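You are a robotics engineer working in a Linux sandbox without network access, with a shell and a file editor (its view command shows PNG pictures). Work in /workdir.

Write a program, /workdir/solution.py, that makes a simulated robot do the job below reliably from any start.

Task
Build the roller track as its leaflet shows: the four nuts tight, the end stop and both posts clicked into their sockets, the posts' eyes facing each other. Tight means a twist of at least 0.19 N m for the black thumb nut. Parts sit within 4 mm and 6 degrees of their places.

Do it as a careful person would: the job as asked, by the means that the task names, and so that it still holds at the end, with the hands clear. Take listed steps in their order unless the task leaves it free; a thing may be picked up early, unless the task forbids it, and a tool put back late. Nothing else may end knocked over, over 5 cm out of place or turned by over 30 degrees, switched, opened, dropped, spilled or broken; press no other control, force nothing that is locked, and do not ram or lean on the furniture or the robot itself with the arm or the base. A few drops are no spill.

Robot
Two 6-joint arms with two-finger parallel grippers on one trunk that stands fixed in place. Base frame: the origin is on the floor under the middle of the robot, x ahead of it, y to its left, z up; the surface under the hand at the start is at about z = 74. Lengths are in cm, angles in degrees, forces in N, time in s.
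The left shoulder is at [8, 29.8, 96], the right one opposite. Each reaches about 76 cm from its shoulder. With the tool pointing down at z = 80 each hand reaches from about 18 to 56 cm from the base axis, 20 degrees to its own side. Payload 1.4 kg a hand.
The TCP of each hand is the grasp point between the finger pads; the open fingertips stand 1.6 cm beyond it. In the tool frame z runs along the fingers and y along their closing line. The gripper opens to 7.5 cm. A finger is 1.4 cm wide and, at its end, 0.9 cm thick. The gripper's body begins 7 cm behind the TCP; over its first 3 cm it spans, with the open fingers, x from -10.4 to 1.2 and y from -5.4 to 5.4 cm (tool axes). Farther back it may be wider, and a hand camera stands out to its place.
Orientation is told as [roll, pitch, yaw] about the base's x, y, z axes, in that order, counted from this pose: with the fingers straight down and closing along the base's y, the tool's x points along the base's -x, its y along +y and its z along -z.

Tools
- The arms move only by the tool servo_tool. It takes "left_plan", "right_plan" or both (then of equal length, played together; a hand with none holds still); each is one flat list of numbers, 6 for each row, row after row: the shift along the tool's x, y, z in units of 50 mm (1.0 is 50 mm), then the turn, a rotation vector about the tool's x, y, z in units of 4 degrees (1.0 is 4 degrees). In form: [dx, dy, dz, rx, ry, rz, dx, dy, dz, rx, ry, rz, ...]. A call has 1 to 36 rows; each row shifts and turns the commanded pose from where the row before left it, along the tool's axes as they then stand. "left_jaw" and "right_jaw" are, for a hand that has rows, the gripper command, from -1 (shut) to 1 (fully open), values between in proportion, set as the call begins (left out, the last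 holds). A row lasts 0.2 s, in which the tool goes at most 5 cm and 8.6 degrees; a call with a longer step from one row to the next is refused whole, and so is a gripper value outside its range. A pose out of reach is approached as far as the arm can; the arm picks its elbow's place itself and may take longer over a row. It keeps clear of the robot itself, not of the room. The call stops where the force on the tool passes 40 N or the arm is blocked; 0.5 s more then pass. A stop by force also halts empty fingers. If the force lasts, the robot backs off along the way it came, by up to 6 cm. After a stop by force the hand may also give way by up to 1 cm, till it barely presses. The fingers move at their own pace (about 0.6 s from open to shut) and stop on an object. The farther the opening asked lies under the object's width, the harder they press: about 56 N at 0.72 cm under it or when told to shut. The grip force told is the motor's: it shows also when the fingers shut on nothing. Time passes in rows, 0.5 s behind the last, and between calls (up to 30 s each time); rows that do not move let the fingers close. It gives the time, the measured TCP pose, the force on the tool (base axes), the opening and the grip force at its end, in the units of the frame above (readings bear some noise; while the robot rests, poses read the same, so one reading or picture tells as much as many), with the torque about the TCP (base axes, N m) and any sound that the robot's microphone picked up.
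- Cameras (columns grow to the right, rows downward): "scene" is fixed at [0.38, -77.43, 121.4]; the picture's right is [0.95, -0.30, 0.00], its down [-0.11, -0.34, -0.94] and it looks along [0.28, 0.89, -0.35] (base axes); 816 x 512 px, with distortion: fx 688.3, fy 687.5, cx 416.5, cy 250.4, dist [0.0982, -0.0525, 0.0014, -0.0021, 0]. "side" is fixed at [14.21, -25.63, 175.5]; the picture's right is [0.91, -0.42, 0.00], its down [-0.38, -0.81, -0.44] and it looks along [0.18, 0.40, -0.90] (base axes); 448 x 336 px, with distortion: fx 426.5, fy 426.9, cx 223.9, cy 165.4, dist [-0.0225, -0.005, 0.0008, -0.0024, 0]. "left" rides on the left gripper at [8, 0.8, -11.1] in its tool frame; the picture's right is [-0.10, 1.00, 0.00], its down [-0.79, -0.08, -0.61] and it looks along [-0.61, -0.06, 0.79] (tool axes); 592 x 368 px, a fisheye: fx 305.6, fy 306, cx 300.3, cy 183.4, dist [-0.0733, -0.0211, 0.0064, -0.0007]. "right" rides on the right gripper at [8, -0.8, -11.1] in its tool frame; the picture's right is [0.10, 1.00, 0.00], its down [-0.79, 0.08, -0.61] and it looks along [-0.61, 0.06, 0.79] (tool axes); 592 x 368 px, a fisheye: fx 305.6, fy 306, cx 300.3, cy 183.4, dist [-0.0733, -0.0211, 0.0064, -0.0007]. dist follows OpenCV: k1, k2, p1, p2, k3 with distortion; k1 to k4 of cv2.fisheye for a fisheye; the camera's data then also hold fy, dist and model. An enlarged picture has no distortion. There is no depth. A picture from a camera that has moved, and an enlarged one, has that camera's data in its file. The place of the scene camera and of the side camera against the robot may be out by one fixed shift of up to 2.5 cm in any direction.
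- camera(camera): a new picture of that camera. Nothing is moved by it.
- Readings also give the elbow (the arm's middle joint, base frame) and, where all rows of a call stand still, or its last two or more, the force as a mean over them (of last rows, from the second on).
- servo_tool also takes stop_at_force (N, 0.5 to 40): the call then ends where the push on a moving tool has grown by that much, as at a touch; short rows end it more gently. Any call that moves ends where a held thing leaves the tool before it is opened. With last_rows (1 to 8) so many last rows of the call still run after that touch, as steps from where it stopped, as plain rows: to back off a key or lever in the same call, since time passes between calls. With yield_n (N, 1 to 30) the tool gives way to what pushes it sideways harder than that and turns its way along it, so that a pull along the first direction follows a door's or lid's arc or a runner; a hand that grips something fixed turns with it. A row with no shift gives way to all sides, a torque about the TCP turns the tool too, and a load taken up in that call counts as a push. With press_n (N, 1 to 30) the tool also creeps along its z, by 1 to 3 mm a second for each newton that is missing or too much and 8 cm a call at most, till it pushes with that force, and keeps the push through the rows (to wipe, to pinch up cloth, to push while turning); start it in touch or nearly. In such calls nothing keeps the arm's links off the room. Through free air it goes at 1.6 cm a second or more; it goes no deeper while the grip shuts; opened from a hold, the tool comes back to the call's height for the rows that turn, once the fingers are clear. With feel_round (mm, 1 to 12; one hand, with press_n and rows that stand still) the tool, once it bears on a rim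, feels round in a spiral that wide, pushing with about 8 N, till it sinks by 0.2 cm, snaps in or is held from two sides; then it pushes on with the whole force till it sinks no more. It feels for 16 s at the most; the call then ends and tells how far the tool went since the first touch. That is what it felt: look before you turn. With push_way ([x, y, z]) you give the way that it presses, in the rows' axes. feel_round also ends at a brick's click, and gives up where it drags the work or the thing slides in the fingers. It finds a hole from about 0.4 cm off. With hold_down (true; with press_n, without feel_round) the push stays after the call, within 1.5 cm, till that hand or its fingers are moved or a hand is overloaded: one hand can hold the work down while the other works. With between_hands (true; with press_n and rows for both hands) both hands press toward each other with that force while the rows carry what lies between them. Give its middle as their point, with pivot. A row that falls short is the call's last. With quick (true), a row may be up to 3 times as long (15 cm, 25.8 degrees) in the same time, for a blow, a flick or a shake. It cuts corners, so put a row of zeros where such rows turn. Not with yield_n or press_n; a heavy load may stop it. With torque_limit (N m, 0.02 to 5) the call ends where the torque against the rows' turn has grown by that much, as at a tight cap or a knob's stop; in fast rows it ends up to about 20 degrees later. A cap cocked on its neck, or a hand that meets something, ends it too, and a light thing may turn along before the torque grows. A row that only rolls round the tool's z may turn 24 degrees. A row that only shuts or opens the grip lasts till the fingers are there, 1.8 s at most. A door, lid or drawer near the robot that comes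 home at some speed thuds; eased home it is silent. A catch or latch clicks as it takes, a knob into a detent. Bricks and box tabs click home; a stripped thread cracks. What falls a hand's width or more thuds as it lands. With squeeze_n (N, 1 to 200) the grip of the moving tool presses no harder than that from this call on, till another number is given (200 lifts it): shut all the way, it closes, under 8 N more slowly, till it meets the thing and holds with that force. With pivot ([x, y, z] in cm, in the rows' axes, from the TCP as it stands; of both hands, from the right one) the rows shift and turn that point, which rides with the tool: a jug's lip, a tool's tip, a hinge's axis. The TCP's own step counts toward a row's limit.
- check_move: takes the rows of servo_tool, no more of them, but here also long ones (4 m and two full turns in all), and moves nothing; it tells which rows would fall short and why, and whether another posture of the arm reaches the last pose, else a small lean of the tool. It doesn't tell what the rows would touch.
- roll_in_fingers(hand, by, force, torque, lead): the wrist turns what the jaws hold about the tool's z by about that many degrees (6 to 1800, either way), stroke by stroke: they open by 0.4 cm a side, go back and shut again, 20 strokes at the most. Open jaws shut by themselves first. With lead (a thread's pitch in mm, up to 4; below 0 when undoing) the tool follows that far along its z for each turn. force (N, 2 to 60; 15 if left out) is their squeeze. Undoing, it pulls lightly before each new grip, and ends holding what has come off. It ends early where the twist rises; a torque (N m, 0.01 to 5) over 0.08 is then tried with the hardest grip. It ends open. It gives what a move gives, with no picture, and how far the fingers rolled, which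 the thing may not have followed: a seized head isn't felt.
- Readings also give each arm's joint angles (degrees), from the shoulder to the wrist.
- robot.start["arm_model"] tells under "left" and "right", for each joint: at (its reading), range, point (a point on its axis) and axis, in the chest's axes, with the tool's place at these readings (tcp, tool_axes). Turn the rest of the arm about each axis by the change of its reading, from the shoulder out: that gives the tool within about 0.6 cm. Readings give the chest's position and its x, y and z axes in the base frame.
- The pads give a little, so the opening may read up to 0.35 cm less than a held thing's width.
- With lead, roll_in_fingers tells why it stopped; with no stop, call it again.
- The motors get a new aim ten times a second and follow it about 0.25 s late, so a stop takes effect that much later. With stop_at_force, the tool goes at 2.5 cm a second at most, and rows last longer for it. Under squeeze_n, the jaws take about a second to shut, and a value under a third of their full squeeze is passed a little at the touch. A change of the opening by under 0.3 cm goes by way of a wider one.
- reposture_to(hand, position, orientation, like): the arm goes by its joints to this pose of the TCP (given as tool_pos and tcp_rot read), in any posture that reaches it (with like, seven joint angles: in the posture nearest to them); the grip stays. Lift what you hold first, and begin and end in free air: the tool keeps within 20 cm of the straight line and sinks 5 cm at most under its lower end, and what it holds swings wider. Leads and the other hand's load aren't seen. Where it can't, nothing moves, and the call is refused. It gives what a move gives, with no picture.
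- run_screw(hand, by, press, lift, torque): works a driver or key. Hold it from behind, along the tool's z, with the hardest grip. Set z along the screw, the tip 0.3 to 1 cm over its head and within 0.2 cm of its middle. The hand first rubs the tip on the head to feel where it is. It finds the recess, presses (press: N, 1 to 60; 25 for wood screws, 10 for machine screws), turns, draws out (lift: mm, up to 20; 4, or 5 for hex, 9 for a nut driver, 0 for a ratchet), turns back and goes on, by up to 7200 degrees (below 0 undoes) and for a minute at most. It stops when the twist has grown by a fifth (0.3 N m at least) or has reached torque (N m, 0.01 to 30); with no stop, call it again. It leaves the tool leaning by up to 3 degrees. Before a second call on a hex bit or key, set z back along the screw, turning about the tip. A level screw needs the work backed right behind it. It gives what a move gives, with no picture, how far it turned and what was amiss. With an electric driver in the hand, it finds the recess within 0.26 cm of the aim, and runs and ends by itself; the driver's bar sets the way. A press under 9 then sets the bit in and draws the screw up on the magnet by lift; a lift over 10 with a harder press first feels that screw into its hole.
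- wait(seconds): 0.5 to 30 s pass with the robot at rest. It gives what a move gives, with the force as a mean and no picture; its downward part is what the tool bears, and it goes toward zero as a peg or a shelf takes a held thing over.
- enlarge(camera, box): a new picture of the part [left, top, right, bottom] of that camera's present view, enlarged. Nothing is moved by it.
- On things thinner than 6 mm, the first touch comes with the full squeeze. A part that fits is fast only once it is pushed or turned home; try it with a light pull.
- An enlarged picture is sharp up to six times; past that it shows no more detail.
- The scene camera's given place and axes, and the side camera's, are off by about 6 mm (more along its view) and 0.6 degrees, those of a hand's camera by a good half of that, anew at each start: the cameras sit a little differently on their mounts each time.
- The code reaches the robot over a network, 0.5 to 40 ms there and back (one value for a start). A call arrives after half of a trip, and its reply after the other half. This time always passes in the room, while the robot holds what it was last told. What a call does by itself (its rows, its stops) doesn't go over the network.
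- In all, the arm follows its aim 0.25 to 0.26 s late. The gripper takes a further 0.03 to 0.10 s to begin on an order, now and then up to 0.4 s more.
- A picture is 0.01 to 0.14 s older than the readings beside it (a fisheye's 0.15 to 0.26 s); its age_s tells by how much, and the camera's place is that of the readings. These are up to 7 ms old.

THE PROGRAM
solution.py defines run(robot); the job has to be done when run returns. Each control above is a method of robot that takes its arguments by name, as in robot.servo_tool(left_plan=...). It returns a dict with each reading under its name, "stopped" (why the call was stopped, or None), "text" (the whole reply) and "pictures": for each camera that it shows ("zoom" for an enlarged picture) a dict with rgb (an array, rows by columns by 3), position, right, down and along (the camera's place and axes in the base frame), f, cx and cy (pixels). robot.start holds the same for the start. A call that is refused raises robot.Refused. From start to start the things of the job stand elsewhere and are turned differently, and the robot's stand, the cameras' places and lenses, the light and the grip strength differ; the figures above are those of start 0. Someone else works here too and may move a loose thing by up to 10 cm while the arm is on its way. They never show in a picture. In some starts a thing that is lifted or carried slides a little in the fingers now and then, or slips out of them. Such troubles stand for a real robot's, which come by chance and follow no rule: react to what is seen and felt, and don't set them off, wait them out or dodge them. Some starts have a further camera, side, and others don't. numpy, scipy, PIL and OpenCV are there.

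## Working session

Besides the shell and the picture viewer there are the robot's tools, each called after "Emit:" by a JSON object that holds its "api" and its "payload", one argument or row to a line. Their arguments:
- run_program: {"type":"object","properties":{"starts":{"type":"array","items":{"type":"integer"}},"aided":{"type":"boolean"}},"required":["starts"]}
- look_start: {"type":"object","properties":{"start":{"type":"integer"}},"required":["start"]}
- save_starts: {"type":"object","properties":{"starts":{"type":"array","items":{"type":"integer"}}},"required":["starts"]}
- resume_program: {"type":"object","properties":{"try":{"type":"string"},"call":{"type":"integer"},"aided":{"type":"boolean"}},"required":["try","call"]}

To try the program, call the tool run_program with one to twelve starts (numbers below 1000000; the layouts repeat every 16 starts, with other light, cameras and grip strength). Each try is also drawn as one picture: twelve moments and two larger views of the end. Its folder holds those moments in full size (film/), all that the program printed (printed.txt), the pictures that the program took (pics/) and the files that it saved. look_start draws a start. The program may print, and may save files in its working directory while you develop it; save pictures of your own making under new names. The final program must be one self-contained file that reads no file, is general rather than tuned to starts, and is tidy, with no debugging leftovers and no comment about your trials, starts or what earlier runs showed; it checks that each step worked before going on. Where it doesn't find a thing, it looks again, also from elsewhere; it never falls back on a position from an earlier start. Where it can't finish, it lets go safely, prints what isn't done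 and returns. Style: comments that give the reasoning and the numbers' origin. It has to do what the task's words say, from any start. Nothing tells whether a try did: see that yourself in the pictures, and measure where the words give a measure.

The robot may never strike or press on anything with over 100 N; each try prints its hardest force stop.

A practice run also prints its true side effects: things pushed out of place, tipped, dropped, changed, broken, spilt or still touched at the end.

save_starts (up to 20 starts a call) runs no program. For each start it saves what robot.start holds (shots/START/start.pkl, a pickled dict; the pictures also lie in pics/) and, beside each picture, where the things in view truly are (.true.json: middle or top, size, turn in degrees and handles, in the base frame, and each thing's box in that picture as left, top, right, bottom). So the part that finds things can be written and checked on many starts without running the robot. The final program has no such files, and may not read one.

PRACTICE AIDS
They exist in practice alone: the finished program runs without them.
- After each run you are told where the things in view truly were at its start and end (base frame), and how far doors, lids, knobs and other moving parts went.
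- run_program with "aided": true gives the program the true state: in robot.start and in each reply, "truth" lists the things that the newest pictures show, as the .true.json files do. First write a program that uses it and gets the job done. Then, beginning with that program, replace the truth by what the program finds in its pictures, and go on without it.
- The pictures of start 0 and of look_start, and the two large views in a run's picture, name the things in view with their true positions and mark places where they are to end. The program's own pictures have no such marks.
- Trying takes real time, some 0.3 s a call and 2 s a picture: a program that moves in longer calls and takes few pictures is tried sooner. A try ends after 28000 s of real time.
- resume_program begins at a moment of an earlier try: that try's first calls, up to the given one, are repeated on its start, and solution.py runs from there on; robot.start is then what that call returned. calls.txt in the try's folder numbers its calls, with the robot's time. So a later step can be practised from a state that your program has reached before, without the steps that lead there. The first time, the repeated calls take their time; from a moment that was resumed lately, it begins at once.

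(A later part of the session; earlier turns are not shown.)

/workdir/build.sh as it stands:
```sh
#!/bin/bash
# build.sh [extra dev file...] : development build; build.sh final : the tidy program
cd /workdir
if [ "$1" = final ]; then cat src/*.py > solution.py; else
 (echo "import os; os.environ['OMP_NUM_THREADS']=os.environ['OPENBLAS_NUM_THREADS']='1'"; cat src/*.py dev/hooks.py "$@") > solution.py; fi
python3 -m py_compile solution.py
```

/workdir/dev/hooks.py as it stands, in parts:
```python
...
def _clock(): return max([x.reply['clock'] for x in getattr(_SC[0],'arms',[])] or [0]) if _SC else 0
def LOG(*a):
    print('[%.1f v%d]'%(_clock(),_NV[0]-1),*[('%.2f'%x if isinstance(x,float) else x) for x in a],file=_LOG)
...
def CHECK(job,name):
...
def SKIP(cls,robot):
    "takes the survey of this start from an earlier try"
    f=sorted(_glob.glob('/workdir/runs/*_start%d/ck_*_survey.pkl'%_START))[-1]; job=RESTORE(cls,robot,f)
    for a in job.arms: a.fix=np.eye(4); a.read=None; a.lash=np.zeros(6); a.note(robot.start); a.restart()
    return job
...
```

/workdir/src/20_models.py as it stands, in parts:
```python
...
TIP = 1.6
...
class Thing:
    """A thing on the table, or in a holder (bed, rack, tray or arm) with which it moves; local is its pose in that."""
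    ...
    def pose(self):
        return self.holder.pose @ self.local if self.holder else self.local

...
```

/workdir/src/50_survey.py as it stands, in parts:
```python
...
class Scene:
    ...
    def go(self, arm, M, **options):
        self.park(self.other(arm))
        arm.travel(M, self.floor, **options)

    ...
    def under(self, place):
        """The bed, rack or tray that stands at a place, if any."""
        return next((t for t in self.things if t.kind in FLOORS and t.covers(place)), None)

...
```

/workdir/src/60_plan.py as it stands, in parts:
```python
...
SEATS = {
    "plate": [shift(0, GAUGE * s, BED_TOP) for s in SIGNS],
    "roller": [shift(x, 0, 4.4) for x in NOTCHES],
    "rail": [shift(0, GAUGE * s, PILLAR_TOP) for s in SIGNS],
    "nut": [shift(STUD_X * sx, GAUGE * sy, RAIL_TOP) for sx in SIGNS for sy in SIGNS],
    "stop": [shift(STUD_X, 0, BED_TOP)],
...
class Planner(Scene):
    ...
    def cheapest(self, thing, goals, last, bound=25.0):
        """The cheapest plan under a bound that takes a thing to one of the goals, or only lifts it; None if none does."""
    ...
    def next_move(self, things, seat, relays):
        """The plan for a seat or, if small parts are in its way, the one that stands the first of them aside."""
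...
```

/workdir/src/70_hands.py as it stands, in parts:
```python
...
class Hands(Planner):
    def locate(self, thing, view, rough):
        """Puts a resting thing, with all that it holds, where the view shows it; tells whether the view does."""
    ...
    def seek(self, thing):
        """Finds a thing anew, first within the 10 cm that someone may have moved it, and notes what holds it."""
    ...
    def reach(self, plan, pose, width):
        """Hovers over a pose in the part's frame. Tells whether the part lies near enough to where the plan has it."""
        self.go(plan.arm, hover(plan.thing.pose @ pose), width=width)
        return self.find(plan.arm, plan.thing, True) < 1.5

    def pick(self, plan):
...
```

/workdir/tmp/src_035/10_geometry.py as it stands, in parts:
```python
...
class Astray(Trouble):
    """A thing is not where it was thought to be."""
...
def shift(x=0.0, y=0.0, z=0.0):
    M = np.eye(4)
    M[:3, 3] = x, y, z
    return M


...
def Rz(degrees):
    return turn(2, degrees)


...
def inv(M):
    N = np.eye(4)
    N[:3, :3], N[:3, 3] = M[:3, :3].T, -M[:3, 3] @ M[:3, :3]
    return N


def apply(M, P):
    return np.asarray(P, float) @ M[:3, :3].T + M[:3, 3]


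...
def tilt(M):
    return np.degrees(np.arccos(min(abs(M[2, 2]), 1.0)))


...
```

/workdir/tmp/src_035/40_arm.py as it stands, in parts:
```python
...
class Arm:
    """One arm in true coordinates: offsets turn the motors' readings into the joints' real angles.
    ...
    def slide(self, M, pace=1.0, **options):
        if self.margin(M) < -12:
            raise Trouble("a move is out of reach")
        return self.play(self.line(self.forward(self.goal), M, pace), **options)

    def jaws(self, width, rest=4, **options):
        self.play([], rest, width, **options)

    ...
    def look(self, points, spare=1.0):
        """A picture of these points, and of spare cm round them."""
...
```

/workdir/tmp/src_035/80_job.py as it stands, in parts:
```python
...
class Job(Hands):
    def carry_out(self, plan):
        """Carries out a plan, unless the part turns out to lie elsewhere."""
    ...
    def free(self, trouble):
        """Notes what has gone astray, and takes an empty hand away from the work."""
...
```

```bash
cd /workdir; cat > dev/e24.py <<'EOF'
_RNG=np.random.default_rng(_START*7+1)
_an2=Arm.note
def _capped(self,reply):
    _an2(self,reply)
    if reply['clock']>430: raise RuntimeError('practice cap')
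Arm.note=_capped
def run(robot):
    try:
        job=SKIP(Job,robot); seat=SEATS['nut'][0]
        ghosts=[Thing(k,M,job.bed) for k in ('plate','roller','rail') for M in SEATS[k]]
        for k in range(4):
            if _clock()>330: break
            nut=None
            try:
                job.stuck=[]; job.lost=[]
                nuts=[t for t in job.things if t.kind=='nut' and t.pose[2,2]>0.8 and not job.under(t.middle)]
                at=[(_RNG.uniform(-11.3,-10.2),_RNG.uniform(-.8,.8)),(_RNG.uniform(3,9)*_RNG.choice([-1,1]),_RNG.choice([-1,1])*5.8)][_RNG.choice(2,p=(.7,.3))]
                goals=[(0,job.bed.pose@shift(*at,7.6)@Rz(a)) for a in range(0,360,20)]
                plan=min((p for p in (job.cheapest(t,goals,False) for t in nuts) if p),key=lambda p:p.cost); arm,nut=plan.arm,plan.thing
                job.reach(plan,plan.grasp.pick,plan.grasp.opening); job.pick(plan)
                job.go(arm,plan.goal@inv(nut.local)); job.locate(job.bed,arm.look(nut.bounds,8),True); arm.slide(shift(*(apply(job.bed.pose,(*at,7.6))-nut.pose[:3,3]))@arm.pose)
                arm.held=None; arm.jaws(4.5); arm.held=nut
                LOG('DROP',at); job.free(Astray(nut,'slipped')); CHECK(job,'n'+'abcd'[k])
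                for _ in range(5):
                    try:
                        while job.lost: job.seek(job.lost[0]); job.lost.pop(0)
                        LOG('AT',apply(inv(job.bed.pose),nut.middle),nut.pose[2,2])
                        if nut.holder or not job.under(nut.middle) and (abs(nut.pose[2,2])>0.95 or abs(nut.pose[2,2])<0.15): break
                        things=job.things; job.things=things+ghosts
                        try: plan=job.next_move([nut],seat,0)
                        finally: job.things=things
                        LOG('PLAN',plan.thing.kind,plan.arm.side,type(plan.grasp).__name__,plan.cost,tilt(plan.thing.pose@(plan.grasp.pick if plan.grasp else plan.hook)),apply(inv(job.bed.pose)@plan.thing.pose@(plan.grasp.pick if plan.grasp else plan.hook),(0,0,TIP)))
                        if plan.seat is not None: break
                        job.carry_out(plan)
                    except Missing: raise
                    except Trouble as t: LOG('TROUBLE',t); job.free(t)
            except Trouble as t:
                LOG('TROUBLE',t); job.free(t)
                if isinstance(t,Missing): job.things.remove(nut)
                else: break
    except Exception: LOG(_tb.format_exc())
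EOF
./build.sh dev/e24.py
```

```text
(no output)
```

Emit:
{"api": "run_program", "payload": {
  "starts": [60,61,62,65,66,67,68,71]
}}

```text
start 60: the program ran to its end; ended at 432 s after 163 calls; force stops 0; side effects: none; picture: runs/037_start60/film.png
truly, at the start (base frame, cm): track bed middle [32.6, 13.9, 77.9], turned -88.0 degrees; notched side plate middle [48.6, 20.2, 77.1], turned -72.0 degrees; guide rail middle [52.9, -6.2, 74.6], turned -88.0 degrees; notched side plate middle [53.6, 21.8, 77.1], turned -72.0 degrees; guide rail middle [57.6, -15.4, 74.6], turned -93.0 degrees; track roller middle [27.9, -3.7, 76.0], turned -88.0 degrees; track roller middle [28.1, -7.3, 76.0], turned -88.0 degrees; track roller middle [28.2, -10.9, 76.0], turned -88.0 degrees; track roller middle [28.3, -14.5, 76.0], turned -88.0 degrees; track roller middle [28.4, -18.1, 76.0], turned -88.0 degrees; black thumb nut middle [47.4, -11.1, 74.7], turned -150.0 degrees; black thumb nut middle [36.7, -12.3, 74.7], turned -108.0 degrees; black thumb nut middle [45.3, 5.6, 74.7], turned -164.0 degrees; black thumb nut middle [42.5, -22.5, 74.7], turned -87.0 degrees; light sender middle [48.2, -6.1, 78.2], turned -102.0 degrees; reflector post middle [42.1, -7.2, 78.2], turned 137.0 degrees
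truly, at the end (base frame, cm): track bed middle [32.6, 13.9, 77.9], turned -88.0 degrees; notched side plate middle [48.6, 20.2, 77.1], turned -72.0 degrees; guide rail middle [52.9, -6.2, 74.6], turned -88.0 degrees; notched side plate middle [53.6, 21.8, 77.1], turned -72.0 degrees; guide rail middle [57.6, -15.4, 74.6], turned -93.0 degrees; track roller middle [27.9, -3.7, 76.0], turned -88.0 degrees; track roller middle [28.1, -7.3, 76.0], turned -88.0 degrees; track roller middle [28.2, -10.9, 76.0], turned -88.0 degrees; track roller middle [28.3, -14.5, 76.0], turned -88.0 degrees; track roller middle [28.4, -18.1, 76.0], turned -88.0 degrees; black thumb nut middle [47.4, -11.1, 74.7], turned -150.0 degrees; black thumb nut middle [36.7, -12.3, 74.7], turned -108.0 degrees; black thumb nut middle [32.5, 27.2, 75.1], turned 169.0 degrees; black thumb nut middle [42.5, -22.5, 74.7], turned -87.0 degrees; light sender middle [48.2, -6.1, 78.2], turned -102.0 degrees; reflector post middle [42.1, -7.2, 78.2], turned 137.0 degrees

start 61: the program ran to its end; ended at 417 s after 138 calls; force stops 0; side effects: none; picture: runs/037_start61/film.png
truly, at the start (base frame, cm): track bed middle [30.4, 8.3, 77.9], turned -90.0 degrees; notched side plate middle [42.0, 17.1, 77.1], turned -91.0 degrees; guide rail middle [52.2, -17.0, 74.6], turned -83.0 degrees; notched side plate middle [47.2, 17.0, 77.1], turned -91.0 degrees; guide rail middle [57.8, -13.9, 74.6], turned -90.0 degrees; track roller middle [28.2, -9.7, 76.0], turned -90.0 degrees; track roller middle [28.2, -13.3, 76.0], turned -90.0 degrees; track roller middle [28.2, -16.9, 76.0], turned -90.0 degrees; track roller middle [28.2, -20.5, 76.0], turned -90.0 degrees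; track roller middle [28.2, -24.1, 76.0], turned -90.0 degrees; black thumb nut middle [55.9, 6.8, 74.7], turned -2.0 degrees; black thumb nut middle [38.8, -7.8, 74.7], turned 50.0 degrees; black thumb nut middle [44.2, -28.9, 74.7], turned 64.0 degrees; black thumb nut middle [27.2, -29.7, 74.7], turned 50.0 degrees; light sender middle [55.6, 14.1, 78.2], turned 48.0 degrees; reflector post middle [37.3, -29.0, 78.2], turned 59.0 degrees
truly, at the end (base frame, cm): track bed middle [30.4, 8.3, 77.9], turned -90.0 degrees; notched side plate middle [42.0, 17.1, 77.1], turned -91.0 degrees; guide rail middle [52.2, -17.0, 74.6], turned -83.0 degrees; notched side plate middle [47.2, 17.0, 77.1], turned -91.0 degrees; guide rail middle [57.8, -13.9, 74.6], turned -90.0 degrees; track roller middle [28.2, -9.7, 76.0], turned -90.0 degrees; track roller middle [28.2, -13.3, 76.0], turned -90.0 degrees; track roller middle [28.2, -16.9, 76.0], turned -90.0 degrees; track roller middle [28.2, -20.5, 76.0], turned -90.0 degrees; track roller middle [28.2, -24.1, 76.0], turned -90.0 degrees; black thumb nut middle [55.9, 6.8, 74.7], turned -2.0 degrees; black thumb nut middle [37.1, 22.1, 74.7], turned 0.0 degrees; black thumb nut middle [26.2, 14.2, 76.2], turned 60.0 degrees; black thumb nut middle [27.2, -29.7, 74.7], turned 50.0 degrees; light sender middle [55.6, 14.1, 78.2], turned 48.0 degrees; reflector post middle [37.3, -29.0, 78.2], turned 59.0 degrees

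start 62: the program ran to its end; ended at 451 s after 166 calls; force stops 0; side effects: none; picture: runs/037_start62/film.png
truly, at the start (base frame, cm): track bed middle [43.9, 24.3, 77.9], turned -89.0 degrees; notched side plate middle [56.4, 27.2, 77.1], turned -94.0 degrees; guide rail middle [59.6, -3.0, 74.6], turned -90.0 degrees; notched side plate middle [61.5, 26.8, 77.1], turned -94.0 degrees; guide rail middle [66.0, -0.2, 74.6], turned -83.0 degrees; track roller middle [39.3, 6.5, 76.0], turned -90.0 degrees; track roller middle [39.3, 2.9, 76.0], turned -90.0 degrees; track roller middle [39.3, -0.7, 76.0], turned -90.0 degrees; track roller middle [39.3, -4.3, 76.0], turned -90.0 degrees; track roller middle [39.3, -7.9, 76.0], turned -90.0 degrees; black thumb nut middle [57.3, 13.1, 74.7], turned -77.0 degrees; black thumb nut middle [39.7, -13.6, 74.7], turned -155.0 degrees; black thumb nut middle [47.3, -11.8, 74.7], turned -28.0 degrees; black thumb nut middle [54.6, 5.4, 74.7], turned -145.0 degrees; light sender middle [66.9, 36.2, 78.2], turned -24.0 degrees; reflector post middle [47.1, -4.4, 78.2], turned -9.0 degrees
truly, at the end (base frame, cm): track bed middle [43.9, 24.3, 77.9], turned -89.0 degrees; notched side plate middle [56.4, 27.2, 77.1], turned -94.0 degrees; guide rail middle [59.6, -3.0, 74.6], turned -90.0 degrees; notched side plate middle [61.5, 26.8, 77.1], turned -94.0 degrees; guide rail middle [66.0, -0.2, 74.6], turned -83.0 degrees; track roller middle [39.3, 6.5, 76.0], turned -90.0 degrees; track roller middle [39.3, 2.9, 76.0], turned -90.0 degrees; track roller middle [39.3, -0.7, 76.0], turned -90.0 degrees; track roller middle [39.3, -4.3, 76.0], turned -90.0 degrees; track roller middle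 [39.3, -7.9, 76.0], turned -90.0 degrees; black thumb nut middle [43.7, 37.6, 75.2], turned -81.0 degrees; black thumb nut middle [44.5, 33.8, 75.7], turned -136.0 degrees; black thumb nut middle [47.3, -11.8, 74.7], turned -28.0 degrees; black thumb nut middle [54.6, 5.4, 74.7], turned -145.0 degrees; light sender middle [66.9, 36.2, 78.2], turned -24.0 degrees; reflector post middle [47.1, -4.4, 78.2], turned -9.0 degrees

start 65: the program ran to its end; ended at 436 s after 148 calls; force stops 0; side effects: none; picture: runs/037_start65/film.png
truly, at the start (base frame, cm): track bed middle [43.9, 29.2, 77.9], turned -93.0 degrees; notched side plate middle [57.0, 21.1, 77.1], turned -91.0 degrees; guide rail middle [61.7, -4.5, 74.6], turned -91.0 degrees; notched side plate middle [62.2, 21.0, 77.1], turned -91.0 degrees; guide rail middle [67.2, -9.8, 74.6], turned -94.0 degrees; track roller middle [38.8, 2.6, 76.0], turned -83.0 degrees; track roller middle [39.2, -1.0, 76.0], turned -83.0 degrees; track roller middle [39.7, -4.5, 76.0], turned -83.0 degrees; track roller middle [40.1, -8.1, 76.0], turned -83.0 degrees; track roller middle [40.6, -11.7, 76.0], turned -83.0 degrees; black thumb nut middle [41.1, 11.2, 74.7], turned -69.0 degrees; black thumb nut middle [48.2, -11.5, 74.7], turned 85.0 degrees; black thumb nut middle [55.5, -16.2, 74.7], turned 92.0 degrees; black thumb nut middle [57.5, 2.1, 74.7], turned -31.0 degrees; light sender middle [48.3, -4.6, 78.2], turned 26.0 degrees; reflector post middle [68.8, 32.8, 78.2], turned 125.0 degrees
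truly, at the end (base frame, cm): track bed middle [43.9, 29.2, 77.9], turned -93.0 degrees; notched side plate middle [57.0, 21.1, 77.1], turned -91.0 degrees; guide rail middle [61.7, -4.5, 74.6], turned -91.0 degrees; notched side plate middle [62.2, 21.0, 77.1], turned -91.0 degrees; guide rail middle [67.2, -9.8, 74.6], turned -94.0 degrees; track roller middle [38.8, 2.6, 76.0], turned -83.0 degrees; track roller middle [39.2, -1.0, 76.0], turned -83.0 degrees; track roller middle [39.7, -4.5, 76.0], turned -83.0 degrees; track roller middle [40.1, -8.1, 76.0], turned -83.0 degrees; track roller middle [40.6, -11.7, 76.0], turned -83.0 degrees; black thumb nut middle [37.8, 21.8, 75.7], turned 109.0 degrees; black thumb nut middle [48.2, -11.5, 74.7], turned 85.0 degrees; black thumb nut middle [55.5, -16.2, 74.7], turned 92.0 degrees; black thumb nut middle [57.5, 2.1, 74.7], turned -31.0 degrees; light sender middle [48.3, -4.6, 78.2], turned 26.0 degrees; reflector post middle [68.8, 32.8, 78.2], turned 125.0 degrees

start 66: the program ran to its end; ended at 397 s after 153 calls; force stops 0; side effects: none; picture: runs/037_start66/film.png
truly, at the start (base frame, cm): track bed middle [33.9, 32.3, 77.9], turned -95.0 degrees; notched side plate middle [46.7, 31.0, 77.1], turned -90.0 degrees; guide rail middle [53.2, 2.1, 74.6], turned 93.0 degrees; notched side plate middle [51.9, 31.0, 77.1], turned -90.0 degrees; guide rail middle [58.2, 8.5, 74.6], turned -87.0 degrees; track roller middle [31.1, 12.6, 76.0], turned -91.0 degrees; track roller middle [31.1, 9.0, 76.0], turned -91.0 degrees; track roller middle [31.1, 5.4, 76.0], turned -91.0 degrees; track roller middle [31.0, 1.8, 76.0], turned -91.0 degrees; track roller middle [31.0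, -1.8, 76.0], turned -91.0 degrees; black thumb nut middle [57.1, 28.2, 74.7], turned 37.0 degrees; black thumb nut middle [50.3, 44.9, 74.7], turned 158.0 degrees; black thumb nut middle [45.5, 4.1, 74.7], turned 36.0 degrees; black thumb nut middle [33.3, -7.6, 74.7], turned 103.0 degrees; light sender middle [56.7, 23.6, 78.2], turned 83.0 degrees; reflector post middle [42.4, 14.3, 78.2], turned -72.0 degrees
truly, at the end (base frame, cm): track bed middle [33.9, 32.3, 77.9], turned -95.0 degrees; notched side plate middle [46.7, 31.0, 77.1], turned -90.0 degrees; guide rail middle [53.2, 2.1, 74.6], turned 93.0 degrees; notched side plate middle [51.9, 31.0, 77.1], turned -90.0 degrees; guide rail middle [58.2, 8.5, 74.6], turned -87.0 degrees; track roller middle [31.1, 12.6, 76.0], turned -91.0 degrees; track roller middle [31.1, 9.0, 76.0], turned -91.0 degrees; track roller middle [31.1, 5.4, 76.0], turned -91.0 degrees; track roller middle [31.0, 1.8, 76.0], turned -91.0 degrees; track roller middle [31.0, -1.8, 76.0], turned -91.0 degrees; black thumb nut middle [57.1, 28.2, 74.7], turned 37.0 degrees; black thumb nut middle [50.3, 44.9, 74.7], turned 158.0 degrees; black thumb nut middle [36.7, 45.9, 75.2], turned -8.0 degrees; black thumb nut middle [46.8, 13.6, 74.7], turned 159.0 degrees; light sender middle [56.7, 23.6, 78.2], turned 83.0 degrees; reflector post middle [42.4, 14.3, 78.2], turned -72.0 degrees

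start 67: the program ran to its end; ended at 430 s after 132 calls; force stops 0; side effects: none; picture: runs/037_start67/film.png
truly, at the start (base frame, cm): track bed middle [34.3, 36.5, 77.9], turned 91.0 degrees; notched side plate middle [50.2, 37.5, 77.1], turned -108.0 degrees; guide rail middle [50.5, -10.6, 74.6], turned -2.0 degrees; notched side plate middle [55.1, 35.9, 77.1], turned -108.0 degrees; guide rail middle [54.7, 6.8, 74.6], turned 120.0 degrees; track roller middle [29.8, 12.2, 76.0], turned -93.0 degrees; track roller middle [29.7, 8.6, 76.0], turned -93.0 degrees; track roller middle [29.5, 5.0, 76.0], turned -93.0 degrees; track roller middle [29.3, 1.4, 76.0], turned -93.0 degrees; track roller middle [29.2, -2.2, 76.0], turned -93.0 degrees; black thumb nut middle [58.4, 21.6, 74.7], turned 124.0 degrees; black thumb nut middle [20.4, 5.2, 74.7], turned -171.0 degrees; black thumb nut middle [22.4, 22.5, 74.7], turned -41.0 degrees; black thumb nut middle [22.5, -11.8, 74.7], turned -129.0 degrees; light sender middle [32.5, 19.0, 78.2], turned -160.0 degrees; reflector post middle [44.0, 20.0, 78.2], turned -4.0 degrees
truly, at the end (base frame, cm): track bed middle [34.3, 36.5, 77.9], turned 91.0 degrees; notched side plate middle [50.2, 37.5, 77.1], turned -108.0 degrees; guide rail middle [50.5, -10.6, 74.6], turned -2.0 degrees; notched side plate middle [55.1, 35.9, 77.1], turned -108.0 degrees; guide rail middle [54.7, 6.8, 74.6], turned 120.0 degrees; track roller middle [29.8, 12.2, 76.0], turned -93.0 degrees; track roller middle [29.7, 8.6, 76.0], turned -93.0 degrees; track roller middle [29.5, 5.0, 76.0], turned -93.0 degrees; track roller middle [29.3, 1.4, 76.0], turned -93.0 degrees; track roller middle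 [29.2, -2.2, 76.0], turned -93.0 degrees; black thumb nut middle [36.4, 20.1, 74.7], turned -53.0 degrees; black thumb nut middle [20.4, 5.2, 74.7], turned -171.0 degrees; black thumb nut middle [28.6, 29.7, 75.7], turned 45.0 degrees; black thumb nut middle [22.5, -11.8, 74.7], turned -129.0 degrees; light sender middle [39.5, 0.5, 78.2], turned 90.0 degrees; reflector post middle [44.0, 20.0, 78.2], turned -4.0 degrees

start 68: the program ran to its end; ended at 419 s after 182 calls; force stops 0; side effects: none; picture: runs/037_start68/film.png
truly, at the start (base frame, cm): track bed middle [44.6, 27.1, 77.9], turned -90.0 degrees; notched side plate middle [59.2, 30.0, 77.1], turned -92.0 degrees; guide rail middle [62.9, 1.6, 74.6], turned -85.0 degrees; notched side plate middle [64.4, 29.8, 77.1], turned -92.0 degrees; guide rail middle [67.2, 1.0, 74.6], turned -90.0 degrees; track roller middle [42.4, 5.8, 76.0], turned -96.0 degrees; track roller middle [42.1, 2.2, 76.0], turned -96.0 degrees; track roller middle [41.7, -1.3, 76.0], turned -96.0 degrees; track roller middle [41.4, -4.9, 76.0], turned -96.0 degrees; track roller middle [41.0, -8.5, 76.0], turned -96.0 degrees; black thumb nut middle [32.0, 19.3, 74.7], turned 167.0 degrees; black thumb nut middle [31.9, -9.8, 74.7], turned -114.0 degrees; black thumb nut middle [55.5, 8.7, 74.7], turned -49.0 degrees; black thumb nut middle [45.4, -14.8, 74.7], turned -33.0 degrees; light sender middle [53.6, -7.6, 78.2], turned -113.0 degrees; reflector post middle [35.8, -14.8, 78.2], turned 65.0 degrees
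truly, at the end (base frame, cm): track bed middle [44.6, 27.1, 77.9], turned -90.0 degrees; notched side plate middle [59.2, 30.0, 77.1], turned -92.0 degrees; guide rail middle [62.9, 1.6, 74.6], turned -85.0 degrees; notched side plate middle [64.4, 29.8, 77.1], turned -92.0 degrees; guide rail middle [67.2, 1.0, 74.6], turned -90.0 degrees; track roller middle [42.4, 5.8, 76.0], turned -96.0 degrees; track roller middle [42.1, 2.2, 76.0], turned -96.0 degrees; track roller middle [41.7, -1.3, 76.0], turned -96.0 degrees; track roller middle [41.4, -4.9, 76.0], turned -96.0 degrees; track roller middle [41.0, -8.5, 76.0], turned -96.0 degrees; black thumb nut middle [44.1, 40.4, 75.1], turned 172.0 degrees; black thumb nut middle [31.9, -9.8, 74.7], turned -114.0 degrees; black thumb nut middle [55.5, 8.7, 74.7], turned -49.0 degrees; black thumb nut middle [45.4, -14.8, 74.7], turned -33.0 degrees; light sender middle [53.6, -7.6, 78.2], turned -113.0 degrees; reflector post middle [35.8, -14.8, 78.2], turned 65.0 degrees

start 71: the program ran to its end; ended at 358 s after 130 calls; force stops 0; side effects: none; picture: runs/037_start71/film.png
truly, at the start (base frame, cm): track bed middle [32.1, 19.2, 77.9], turned -85.0 degrees; notched side plate middle [45.1, 19.0, 77.1], turned -88.0 degrees; guide rail middle [52.2, -9.0, 74.6], turned -83.0 degrees; notched side plate middle [50.3, 19.2, 77.1], turned -88.0 degrees; guide rail middle [58.2, -6.2, 74.6], turned -84.0 degrees; track roller middle [26.8, -1.4, 76.0], turned -92.0 degrees; track roller middle [26.7, -5.0, 76.0], turned -92.0 degrees; track roller middle [26.6, -8.6, 76.0], turned -92.0 degrees; track roller middle [26.5, -12.2, 76.0], turned -92.0 degrees; track roller middle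 [26.3, -15.8, 76.0], turned -92.0 degrees; black thumb nut middle [55.9, 30.0, 74.7], turned -93.0 degrees; black thumb nut middle [38.1, 0.0, 74.7], turned -168.0 degrees; black thumb nut middle [34.6, -16.8, 74.7], turned 29.0 degrees; black thumb nut middle [45.3, -13.1, 74.7], turned 173.0 degrees; light sender middle [43.4, 2.0, 78.2], turned 156.0 degrees; reflector post middle [57.0, 11.5, 78.2], turned -95.0 degrees
truly, at the end (base frame, cm): track bed middle [32.1, 19.2, 77.9], turned -85.0 degrees; notched side plate middle [45.1, 19.0, 77.1], turned -88.0 degrees; guide rail middle [52.2, -9.0, 74.6], turned -83.0 degrees; notched side plate middle [50.3, 19.2, 77.1], turned -88.0 degrees; guide rail middle [58.2, -6.2, 74.6], turned -84.0 degrees; track roller middle [26.8, -1.4, 76.0], turned -92.0 degrees; track roller middle [26.7, -5.0, 76.0], turned -92.0 degrees; track roller middle [26.6, -8.6, 76.0], turned -92.0 degrees; track roller middle [26.5, -12.2, 76.0], turned -92.0 degrees; track roller middle [26.3, -15.8, 76.0], turned -92.0 degrees; black thumb nut middle [32.9, 33.9, 74.7], turned -161.0 degrees; black thumb nut middle [38.1, 0.0, 74.7], turned -168.0 degrees; black thumb nut middle [30.8, 32.6, 75.1], turned 35.0 degrees; black thumb nut middle [26.3, 22.2, 75.7], turned -173.0 degrees; light sender middle [43.4, 2.0, 78.2], turned 156.0 degrees; reflector post middle [57.0, 11.5, 78.2], turned -95.0 degrees
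```

```bash
cd /workdir; for s in 60 61 62 65 66 67 68 71; do echo "== $s"; sed -n '1,/Traceback/p' runs/037_start$s/log.txt | grep "DROP\|perched\|AT \|PLAN\|hook\|raked\|TROUBLE\|lie \|set \[" | cut -c1-170 | head -40; done
```

```text
== 60
[41.8 v3] DROP (-11.099514865466142, -0.4741181882930862)
[57.8 v6] perched [(0.69, array([32. , 25.3, 74.8])), (0.26, array([38.9, 14.7, 76.2])), (0.26, array([36.1, 26.6, 74.8])), (0.26, array([32.1, 25.3, 76.2]))]
[71.7 v10] lie [(339, 0, True), (297, 9, True), (104, 90, False), (55, 89, False), (219, 0, False), (214, 9, False)]
[71.7 v10] AT [-10.98  -0.4    1.63] 1.00
[71.7 v10] PLAN nut left NoneType 8.31 15.00 [-8.98  0.2   1.53]
[108.6 v11] hook [ 0.05  0.28 -0.22 -0.64  0.29 -0.4 ] [-1.3  3.2  8.6]
[111.6 v11] raked [ 0.21  0.02 -0.06 -0.11  0.4  -0.44] [-0.6 -0.5  0.7]
[132.8 v15] lie [(332, 0, True), (298, 8, True), (145, 90, True), (113, 82, True), (248, 0, False), (214, 12, False)]
[132.8 v15] AT [-15.7   -0.42   0.72] 1.00
[163.8 v19] DROP (-11.198103985490365, 0.6200266076637326)
[173.0 v21] perched [(0.68, array([33.3, 25.5, 74.8])), (0.47, array([33.4, 25.5, 76.2])), (0.28, array([38.9, 15. , 74.8])), (0.27, array([26.9, 14.6, 74.8]))]
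[190.4 v25] lie [(358, 0, True), (292, 8, True), (119, 90, False), (77, 79, True), (231, 0, False), (243, 9, False)]
[190.4 v25] AT [-11.11   0.85   1.64] 1.00
[190.4 v25] PLAN nut left NoneType 8.39 0.00 [-9.71  0.25  1.53]
[220.5 v26] hook [ 0.2   0.48 -0.16 -0.91  0.86  0.04] [-1.   0.6  5.7]
[223.2 v26] raked [ 2.64  0.03 -1.18 -0.02  8.72  0.51] [-0.7 -5.9 14.4]
[250.2 v33] lie [(122, 0, True), (133, 8, True), (129, 90, False), (167, 74, True), (113, 0, False), (125, 8, False)]
[250.2 v33] AT [-13.61   1.02   1.67] 0.27
[250.2 v33] PLAN nut left Tipper 5.29 15.85 [-13.28   1.03   1.24]
[289.0 v38] set [ 0.07  0.22  0.08 -0.17 -0.16  1.34] [-1.8  0.1 16.4]
[312.0 v42] lie [(341, 0, True), (305, 8, True), (119, 90, True), (132, 82, False), (259, 0, False), (242, 9, False)]
[312.0 v42] AT [-16.01  -3.62   0.62] 1.00
[343.4 v46] DROP (-10.291693207332921, -0.2595560602327611)
[359.2 v49] perched [(0.68, array([32.4, 24.6, 74.8])), (0.47, array([32.5, 24.6, 76.2])), (0.31, array([38.8, 14.7, 74.8])), (0.29, array([26.5, 14.6, 74.8]))]
[373.4 v53] lie [(355, 0, True), (305, 9, True), (103, 90, True), (125, 82, True), (231, 0, False), (234, 10, False)]
[373.4 v53] AT [-10.29  -0.06   1.64] 1.00
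[373.4 v53] PLAN nut left NoneType 8.67 30.00 [-8.29 -0.06  1.54]
[410.7 v54] hook [ 1.02  0.26 -0.42 -0.49  3.33 -0.43] [-1.7  4.4 11.1]
[413.8 v54] raked [ 2.15  0.25 -0.69  0.09  6.74 -1.19] [-0.1 -0.9 10.9]
== 61
[31.9 v3] DROP (-6.712449312395268, -5.8)
[48.1 v5] perched [(0.37, array([24.2,  8.7, 75.4])), (0.36, array([26.6, 14. , 75.4])), (0.31, array([36.4,  8.4, 75.4])), (0.29, array([26.4, 14.1, 76.8]))]
[77.2 v9] perched [(0.37, array([26.7, 13.8, 75.4])), (0.37, array([24.3,  8.5, 75.4])), (0.33, array([37.4, -3.9, 75.4])), (0.31, array([36.4,  8.4, 75.4]))]
[154.6 v18] perched [(0.38, array([26.7, 13.9, 75.4])), (0.35, array([24.2,  8.4, 75.4])), (0.33, array([37.4, -3.9, 75.4])), (0.31, array([36.4,  8.4, 75.4]))]
[208.9 v24] lie [(41, 0, True), (50, 12, True), (195, 90, True), (209, 85, True), (91, 0, False), (91, 9, False)]
[208.9 v24] AT [ 9.08 -8.81 -0.29] 0.08
[244.1 v28] DROP (-3.637607959771443, 5.8)
[264.0 v32] perched [(0.71, array([36.6, 11.6, 75.1])), (0.51, array([36.7, 11.6, 76.5])), (0.28, array([36.7,  8.2, 75.1])), (0.28, array([36.7,  8.1, 76.5]))]
[278.6 v36] lie [(320, 0, True), (266, 10, True), (113, 90, True), (94, 85, True), (234, 0, False), (200, 10, False)]
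[278.6 v36] AT [-3.72  5.86  1.65] 1.00
[278.6 v36] PLAN nut left NoneType 14.56 0.00 [-2.32  6.46  1.54]
[318.6 v37] hook [ 0.56  0.43 -0.47 -1.11  2.43 -0.13] [-1.8  1.  10.8]
[323.7 v37] raked [ 0.21 -0.14 -0.21  0.52  0.66  0.05] [-0.8  0.   0.1]
[334.1 v39] perched [(0.62, array([37.5, 17. , 75.2])), (0.41, array([37.5, 17. , 76.6])), (0.26, array([34.3, 20.3, 76.6])), (0.25, array([34.7, 20.3, 75.2]))]
[352.2 v43] lie [(321, 0, True), (306, 10, True), (105, 90, True), (119, 83, True), (251, 0, False), (196, 4, False)]
[352.2 v43] AT [-8.97  6.73  1.67] 1.00
[352.2 v43] PLAN nut left NoneType 7.37 0.00 [-6.38  7.33  1.56]
[391.8 v44] hook [-0.06  0.02  0.2   0.01 -0.13  0.21] [0.1 0.2 0.6]
[395.5 v44] raked [-0.99  0.05  0.09  0.05 -2.65 -0.1 ] [-1.7 -6.4  8.7]
[416.7 v48] lie [(326, 0, True), (305, 9, True), (102, 90, True), (101, 71, True), (253, 0, False), (210, 11, False)]
[416.7 v48] AT [-13.99   6.49   0.62] 1.00
== 62
[35.0 v3] DROP (-10.460134923567308, -0.15118825817224568)
[45.6 v5] perched [(0.65, array([43.8, 34.6, 74.8])), (0.33, array([43.9, 34.6, 76.2])), (0.31, array([50. , 24.5, 74.8])), (0.27, array([37.8, 24.2, 74.8]))]
[63.6 v9] lie [(334, 0, True), (283, 8, True), (116, 90, True), (124, 82, True), (210, 0, False), (217, 9, False)]
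[63.6 v9] AT [-10.48  -0.11   1.6 ] 1.00
[63.6 v9] PLAN nut left NoneType 8.72 30.00 [-8.48 -0.11  1.51]
[92.9 v10] hook [ 0.39  0.03 -0.92  0.06  1.6  -0.63] [-3.3 10.2 18. ]
[96.0 v10] raked [ 2.5   0.1  -0.66 -0.14  7.13 -1.86] [-1.7 -2.3  9.4]
[119.4 v15] perched [(0.21, array([50.2, 35.8, 74.9])), (0.19, array([36.5, 31.7, 74.9])), (0.18, array([36.9, 34.2, 76.4])), (0.16, array([50.4, 35.8, 76.3]))]
[156.6 v20] lie [(117, 0, True), (114, 5, True), (102, 90, False), (135, 77, True), (109, 0, False), (113, 6, False)]
[156.6 v20] AT [-13.76   0.04   1.54] 0.22
[156.6 v20] TROUBLE the nut cannot be brought to its seat from where it seems to be
[181.9 v26] perched [(0.25, array([49.8, 24.5, 74.9])), (0.21, array([38.3, 35.5, 74.9])), (0.21, array([49.9, 24.6, 76.3])), (0.2, array([50.2, 35.6, 74.9]))]
[219.4 v32] lie [(112, 0, True), (108, 5, True), (112, 90, True), (152, 78, True), (103, 0, False), (107, 9, False)]
[219.4 v32] AT [-13.78   0.01   1.47] 0.21
[219.4 v32] TROUBLE the nut cannot be brought to its seat from where it seems to be
[247.4 v39] perched [(0.23, array([50.2, 24.6, 75. ])), (0.21, array([50. , 24.7, 76.3])), (0.19, array([50.2, 35.7, 74.9])), (0.19, array([45.3, 36.3, 76.4]))]
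[286.7 v45] lie [(125, 0, True), (119, 5, True), (98, 90, False), (66, 80, True), (97, 0, False), (102, 9, False)]
[286.7 v45] AT [-13.58   0.08   0.63] 1.00
[329.0 v49] DROP (-10.321143668310796, 0.36895921321230096)
[345.2 v52] perched [(0.68, array([44.7, 33.6, 74.8])), (0.33, array([50. , 24.2, 74.8])), (0.31, array([44.8, 33.6, 76.2])), (0.27, array([37.8, 24.2, 74.8]))]
[358.8 v56] lie [(346, 0, True), (301, 9, True), (108, 90, True), (125, 82, True), (225, 0, False), (194, 10, False)]
[358.8 v56] AT [-9.44  0.72  1.6 ] 1.00
[358.8 v56] PLAN stop right Grasp 9.07 17.99 [23.    4.77  5.77]
[415.0 v60] set [ 0.05 -0.06  0.12 -0.12  0.19 -0.04] [-3.2 -1.2  1.8]
[418.3 v61] AT [-9.44  0.72  1.6 ] 1.00
[418.3 v61] PLAN nut left Grasp 9.99 28.46 [-13.53   0.03   0.83]
== 65
[32.1 v3] DROP (3.7443408365979325, 5.8)
[43.2 v5] perched [(0.67, array([49.9, 25.1, 74.9])), (0.34, array([50.1, 28.9, 74.9])), (0.32, array([49.9, 25.2, 76.3])), (0.28, array([50.2, 28.9, 76.3]))]
[60.6 v9] lie [(316, 0, True), (259, 1, True), (101, 90, True), (134, 87, True), (192, 0, False), (200, 7, False)]
[60.6 v9] AT [3.73 5.78 1.64] 1.00
[60.6 v9] PLAN nut left Grasp 12.99 11.83 [3.73 5.78 1.66]
[105.1 v13] set [-0.25  0.09  0.    0.29  1.05  0.15] [-2.9  0.7  6.3]
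[125.1 v17] lie [(317, 0, True), (298, 10, True), (96, 90, False), (123, 73, True), (228, 0, False), (236, 11, False)]
[125.1 v17] AT [18.76  2.25  0.74] 1.00
[159.4 v21] DROP (7.776316099819705, -5.8)
[170.2 v23] perched [(0.64, array([37.9, 21.9, 74.9])), (0.36, array([38. , 22. , 76.3])), (0.31, array([37.7, 29.5, 74.9])), (0.31, array([50.2, 28.9, 76.3]))]
[206.5 v29] perched [(0.38, array([38. , 21.8, 74.9])), (0.32, array([50.3, 28.9, 76.3])), (0.31, array([37.7, 29.5, 74.9])), (0.3, array([50.1, 28.8, 74.9]))]
[242.1 v34] perched [(0.36, array([37.9, 21.8, 74.9])), (0.31, array([50.3, 28.9, 76.3])), (0.31, array([37.7, 29.5, 74.9])), (0.31, array([50.1, 28.8, 74.9]))]
[265.3 v37] perched [(0.4, array([38. , 21.9, 74.9])), (0.31, array([50.3, 28.9, 76.3])), (0.31, array([37.7, 29.5, 74.9])), (0.31, array([50.1, 28.8, 74.9]))]
[379.3 v48] lie [(38, 0, True), (39, 4, True), (27, 90, False), (38, 86, True), (36, 0, False), (43, 11, False)]
[379.3 v48] AT [-11.35   3.67   1.78] -0.98
[379.3 v48] PLAN nut left Tipper 4.38 26.15 [-11.11   3.75   1.53]
[415.2 v50] TROUBLE the nut does not show where it was
[426.9 v52] perched [(0.16, array([50.9, 40.1, 75. ])), (0.15, array([51.9, 39.8, 76.4])), (0.15, array([37.6, 38.8, 76.4])), (0.15, array([50.1, 29.1, 76.4]))]
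== 66
[41.2 v3] DROP (4.64173957459111, 5.8)
[52.3 v5] perched [(0.65, array([39.5, 26.9, 75. ])), (0.45, array([39.4, 27. , 76.4])), (0.3, array([33.2, 21.9, 75. ])), (0.28, array([28.3, 32.6, 75. ]))]
[71.9 v9] lie [(311, 0, True), (268, 9, True), (67, 90, True), (85, 83, True), (254, 0, False), (202, 9, False)]
[71.9 v9] AT [4.93 5.77 1.68] 1.00
[71.9 v9] PLAN nut left Grasp 11.22 6.15 [4.93 5.77 1.39]
[120.7 v13] set [-0.04 -0.03  0.16 -0.    0.96  0.04] [-0.2 -1.   7.7]
[141.4 v17] lie [(278, 0, True), (263, 8, True), (54, 90, False), (57, 83, False), (183, 0, False), (198, 12, False)]
[141.4 v17] AT [17.53 14.37  0.84] 1.00
[175.3 v21] DROP (-11.00342460399305, -0.6879646891235072)
[195.7 v26] perched [(0.62, array([34.5, 43.3, 74.9])), (0.34, array([34.5, 43.5, 76.3])), (0.32, array([40.1, 32.1, 74.9])), (0.29, array([40.2, 31.9, 76.3]))]
[208.8 v30] lie [(311, 0, True), (301, 8, True), (81, 90, True), (65, 85, True), (202, 0, False), (204, 9, False)]
[208.8 v30] AT [-11.05  -0.69   1.59] 1.00
[208.8 v30] PLAN nut left NoneType 8.16 15.00 [-9.05 -0.09  1.5 ]
[238.5 v31] hook [ 0.01  0.12 -0.22 -0.42 -0.02 -0.1 ] [-0.6  2.2  9.4]
[241.4 v31] raked [ 0.77  0.2   0.05 -0.68  1.64 -0.63] [-0.9 -2.6  3.5]
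[261.8 v35] lie [(310, 0, True), (281, 9, True), (94, 90, False), (101, 83, True), (227, 0, False), (210, 9, False)]
[261.8 v35] AT [-14.95  -0.79   0.64] 1.00
[299.2 v39] DROP (-10.650965040178573, 0.60687017645304)
[320.6 v44] perched [(0.44, array([35.7, 42.8, 76.3])), (0.42, array([35.6, 43. , 74.9])), (0.34, array([40.1, 32.1, 74.9])), (0.26, array([40. , 32. , 76.3]))]
[337.2 v49] lie [(322, 0, True), (292, 9, True), (79, 90, False), (69, 80, False), (209, 0, False), (204, 11, False)]
[337.2 v49] AT [-10.62   0.52   1.59] 1.00
[337.2 v49] PLAN nut left NoneType 9.12 0.00 [-9.21  0.52  1.49]
[373.4 v50] hook [ 0.69  0.31 -0.29 -0.63  2.03  0.14] [-1.  -0.4 11.7]
[376.3 v50] raked [ 3.93  0.47 -1.38 -0.01 11.17 -0.5 ] [-1.1 -7.4 16.2]
[396.7 v54] lie [(104, 0, True), (97, 11, True), (162, 90, False), (133, 81, True), (117, 0, False), (112, 9, False)]
[396.7 v54] AT [-14.35   1.6    1.05] -0.00
== 67
[50.1 v3] DROP (-10.792600215469637, -0.6151558088203709)
[59.4 v5] perched [(0.45, array([35.5, 25.8, 76.3])), (0.41, array([35.5, 25.5, 74.9])), (0.32, array([34.1, 46.8, 74.9])), (0.29, array([40.3, 36.3, 74.9]))]
[86.3 v9] perched [(0.52, array([35.5, 25.5, 74.9])), (0.35, array([35.6, 25.5, 76.3])), (0.32, array([34.1, 46.8, 74.9])), (0.29, array([40.3, 36.3, 74.9]))]
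[108.7 v13] lie [(355, 0, True), (317, 8, True), (57, 90, False), (48, 79, False), (232, 0, False), (233, 10, False)]
[108.7 v13] AT [-10.85  -0.82   1.66] 1.00
[108.7 v13] PLAN sender left Grasp 0.20 0.26 [-17.69   2.19   6.63]
[151.2 v17] set [-0.06 -0.07  0.41  0.12 -0.15 -0.25] [-2.4  0.7 10.2]
[154.2 v18] AT [-10.85  -0.82   1.66] 1.00
[154.2 v18] PLAN nut left NoneType 9.15 15.00 [-8.85 -0.22  1.56]
[188.7 v19] hook [ 0.38 -0.37 -0.28  0.7   0.97  0.04] [-1.1 -1.3  5.5]
[191.6 v19] raked [ 0.6  -0.39 -0.25  0.8   1.64  0.1 ] [-2.1  1.3  2.5]
[211.3 v23] lie [(302, 0, True), (271, 8, True), (138, 90, False), (146, 84, True), (422, 0, False), (379, 5, False)]
[211.3 v23] AT [-16.31  -1.67   0.76] -1.00
[245.3 v27] DROP (-6.675748249232733, 5.8)
[262.3 v30] perched [(0.44, array([28.7, 29.8, 74.8])), (0.29, array([40.4, 36.3, 76.2])), (0.27, array([40.2, 36.6, 74.8])), (0.27, array([28.7, 29.9, 76.2]))]
[292.2 v34] perched [(0.37, array([28.8, 29.6, 74.8])), (0.29, array([40.4, 36.3, 76.2])), (0.27, array([40.2, 36.6, 74.8])), (0.26, array([34.1, 47. , 74.8]))]
[330.1 v40] perched [(0.35, array([28.8, 29.5, 74.8])), (0.29, array([40.4, 36.3, 76.2])), (0.27, array([40.2, 36.6, 74.8])), (0.26, array([34.1, 47. , 74.8]))]
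[374.0 v44] perched [(0.37, array([28.8, 29.5, 74.8])), (0.29, array([40.4, 36.3, 76.2])), (0.27, array([40.2, 36.6, 74.8])), (0.27, array([28.9, 29.4, 76.2]))]
[399.1 v47] perched [(0.4, array([28.8, 29.5, 74.8])), (0.29, array([40.3, 36.8, 74.8])), (0.28, array([28.9, 29.4, 76.2])), (0.28, array([40.5, 37. , 76.2]))]
== 68
[37.4 v3] DROP (-6.386206562178403, 5.8)
[59.4 v8] perched [(0.64, array([50.6, 33.1, 74.9])), (0.28, array([50.7, 26.9, 74.9])), (0.27, array([50.6, 33.3, 76.3])), (0.24, array([50.4, 26.8, 76.3]))]
[73.3 v12] lie [(306, 0, True), (284, 9, True), (93, 90, True), (103, 81, True), (189, 0, False), (172, 6, False)]
[73.3 v12] AT [-6.4   5.84  1.68] 1.00
[73.3 v12] PLAN nut left Grasp 9.75 0.16 [-6.4   5.85  1.33]
[116.8 v16] set [ 0.    0.01  0.04  0.01 -0.08 -0.01] [-0.5  0.6  2.9]
[135.9 v20] lie [(296, 0, True), (267, 11, True), (96, 90, True), (123, 74, True), (214, 0, False), (195, 13, False)]
[135.9 v20] AT [16.1   2.32  0.64] 1.00
[167.5 v24] DROP (-10.948095851551564, -0.46713526729195504)
[186.8 v28] perched [(0.7, array([44.2, 37.6, 74.8])), (0.29, array([43.8, 38.2, 76.2])), (0.28, array([50.5, 27. , 74.8])), (0.22, array([47.7, 38.9, 76.2]))]
[199.1 v32] lie [(329, 0, True), (290, 10, True), (42, 90, True), (68, 87, True), (215, 0, False), (211, 9, False)]
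[199.1 v32] AT [-11.    -0.58   1.62] 1.00
[199.1 v32] PLAN nut left NoneType 7.88 15.00 [-9.    0.02  1.52]
[220.6 v33] hook [ 0.53  0.22 -0.56 -0.3   1.09 -0.37] [ 0.   5.4 13.2]
[223.6 v33] raked [ 2.51  0.21 -0.94 -0.24  6.7  -0.64] [-1.2 -4.8 11.5]
[243.4 v37] lie [(143, 0, True), (195, 44, True), (98, 90, False), (94, 81, False), (113, 0, False), (141, 7, False)]
[243.4 v37] AT [-13.65  -0.53   0.63] 0.71
[243.4 v37] PLAN nut left Tipper 4.30 11.51 [-13.86  -0.46   0.28]
[274.1 v41] set [-0.09  0.26 -0.15  0.28  0.14 -0.11] [-2.3  1.   4.7]
[297.2 v45] lie [(313, 0, True), (276, 9, True), (91, 90, True), (107, 63, True), (227, 0, False), (194, 13, False)]
[297.2 v45] AT [16.08 -9.44  0.71] 1.00
[332.4 v49] DROP (-11.29126941968593, -0.46190961407837894)
[351.5 v53] perched [(0.49, array([44.1, 38.1, 74.9])), (0.33, array([44.2, 38.1, 76.3])), (0.27, array([50.5, 27.1, 74.9])), (0.24, array([38.4, 27.3, 74.8]))]
[365.5 v57] lie [(334, 0, True), (257, 2, True), (63, 90, True), (48, 87, True), (218, 0, False), (194, 5, False)]
[365.5 v57] AT [-11.18  -0.61   1.6 ] 1.00
[365.5 v57] PLAN nut left NoneType 8.08 0.00 [-9.18 -0.61  1.5 ]
[392.7 v58] hook [ 0.26  0.19 -0.33 -0.68  0.7  -0.42] [-0.9 -0.3  8.9]
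[395.6 v58] raked [ 2.56  0.22 -1.34  0.13  7.57  0.08] [-1.6 -6.6 14.6]
[418.5 v63] lie [(129, 0, True), (130, 7, True), (121, 90, True), (161, 82, False), (109, 0, False), (127, 8, False)]
[418.5 v63] AT [-13.24  -0.74   1.23] -0.13
== 71
[37.2 v3] DROP (-10.444831615286759, 0.6765392823126468)
[46.5 v5] perched [(0.58, array([31.9, 29. , 74.7])), (0.4, array([32. , 29.1, 76.1])), (0.31, array([38.1, 19.2, 74.7])), (0.25, array([38.3, 19.1, 76.1]))]
[63.9 v9] lie [(349, 0, True), (314, 8, True), (66, 90, False), (88, 83, True), (233, 0, False), (221, 9, False)]
[63.9 v9] AT [-10.59   0.76   1.59] 1.00
[63.9 v9] PLAN nut left NoneType 9.17 30.00 [-7.99  0.16  1.49]
[101.2 v10] hook [ 1.04 -0.06 -0.7   0.59  3.26 -0.89] [-4.  11.5 21.3]
[104.5 v10] raked [ 0.24  0.08  0.07 -0.26  0.68 -0.4 ] [0.  0.  2.1]
[125.3 v14] lie [(305, 0, True), (271, 8, True), (151, 90, False), (155, 84, True), (431, 0, False), (377, 4, False)]
[125.3 v14] AT [-14.65   1.89   0.78] -1.00
[165.1 v18] DROP (-10.95549688946963, -0.1195862542693844)
[182.4 v21] perched [(0.37, array([30.4, 29.7, 74.7])), (0.28, array([30.7, 29.7, 76.1])), (0.26, array([38.2, 19.2, 76.1])), (0.25, array([38.1, 19.2, 74.7]))]
[195.3 v25] lie [(344, 0, True), (291, 8, True), (44, 90, False), (62, 81, False), (229, 0, False), (236, 9, False)]
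[195.3 v25] AT [-10.95  -0.17   1.57] 1.00
[195.3 v25] PLAN nut left NoneType 10.01 0.00 [-9.55 -0.17  1.47]
[232.1 v26] hook [ 0.49  0.36 -0.28 -0.53  1.85  0.06] [-0.7 -0.2  2.9]
[234.8 v26] raked [ 2.66  0.28 -1.19  0.2   8.58  0.45] [-0.8 -7.1 14.9]
[257.4 v31] lie [(181, 0, True), (173, 3, True), (131, 90, True), (146, 67, True), (166, 0, False), (228, 1, False)]
[257.4 v31] AT [-14.69   2.1    0.78] -1.00
[297.0 v35] DROP (-3.4527824337382347, -5.8)
[326.3 v40] lie [(172, 0, True), (168, 2, True), (103, 90, False), (80, 81, False), (97, 0, False), (20, 2, False)]
[326.3 v40] AT [-14.38   1.37  -0.35] 1.00
[354.3 v42] TROUBLE the hand does not get down to the nut
```

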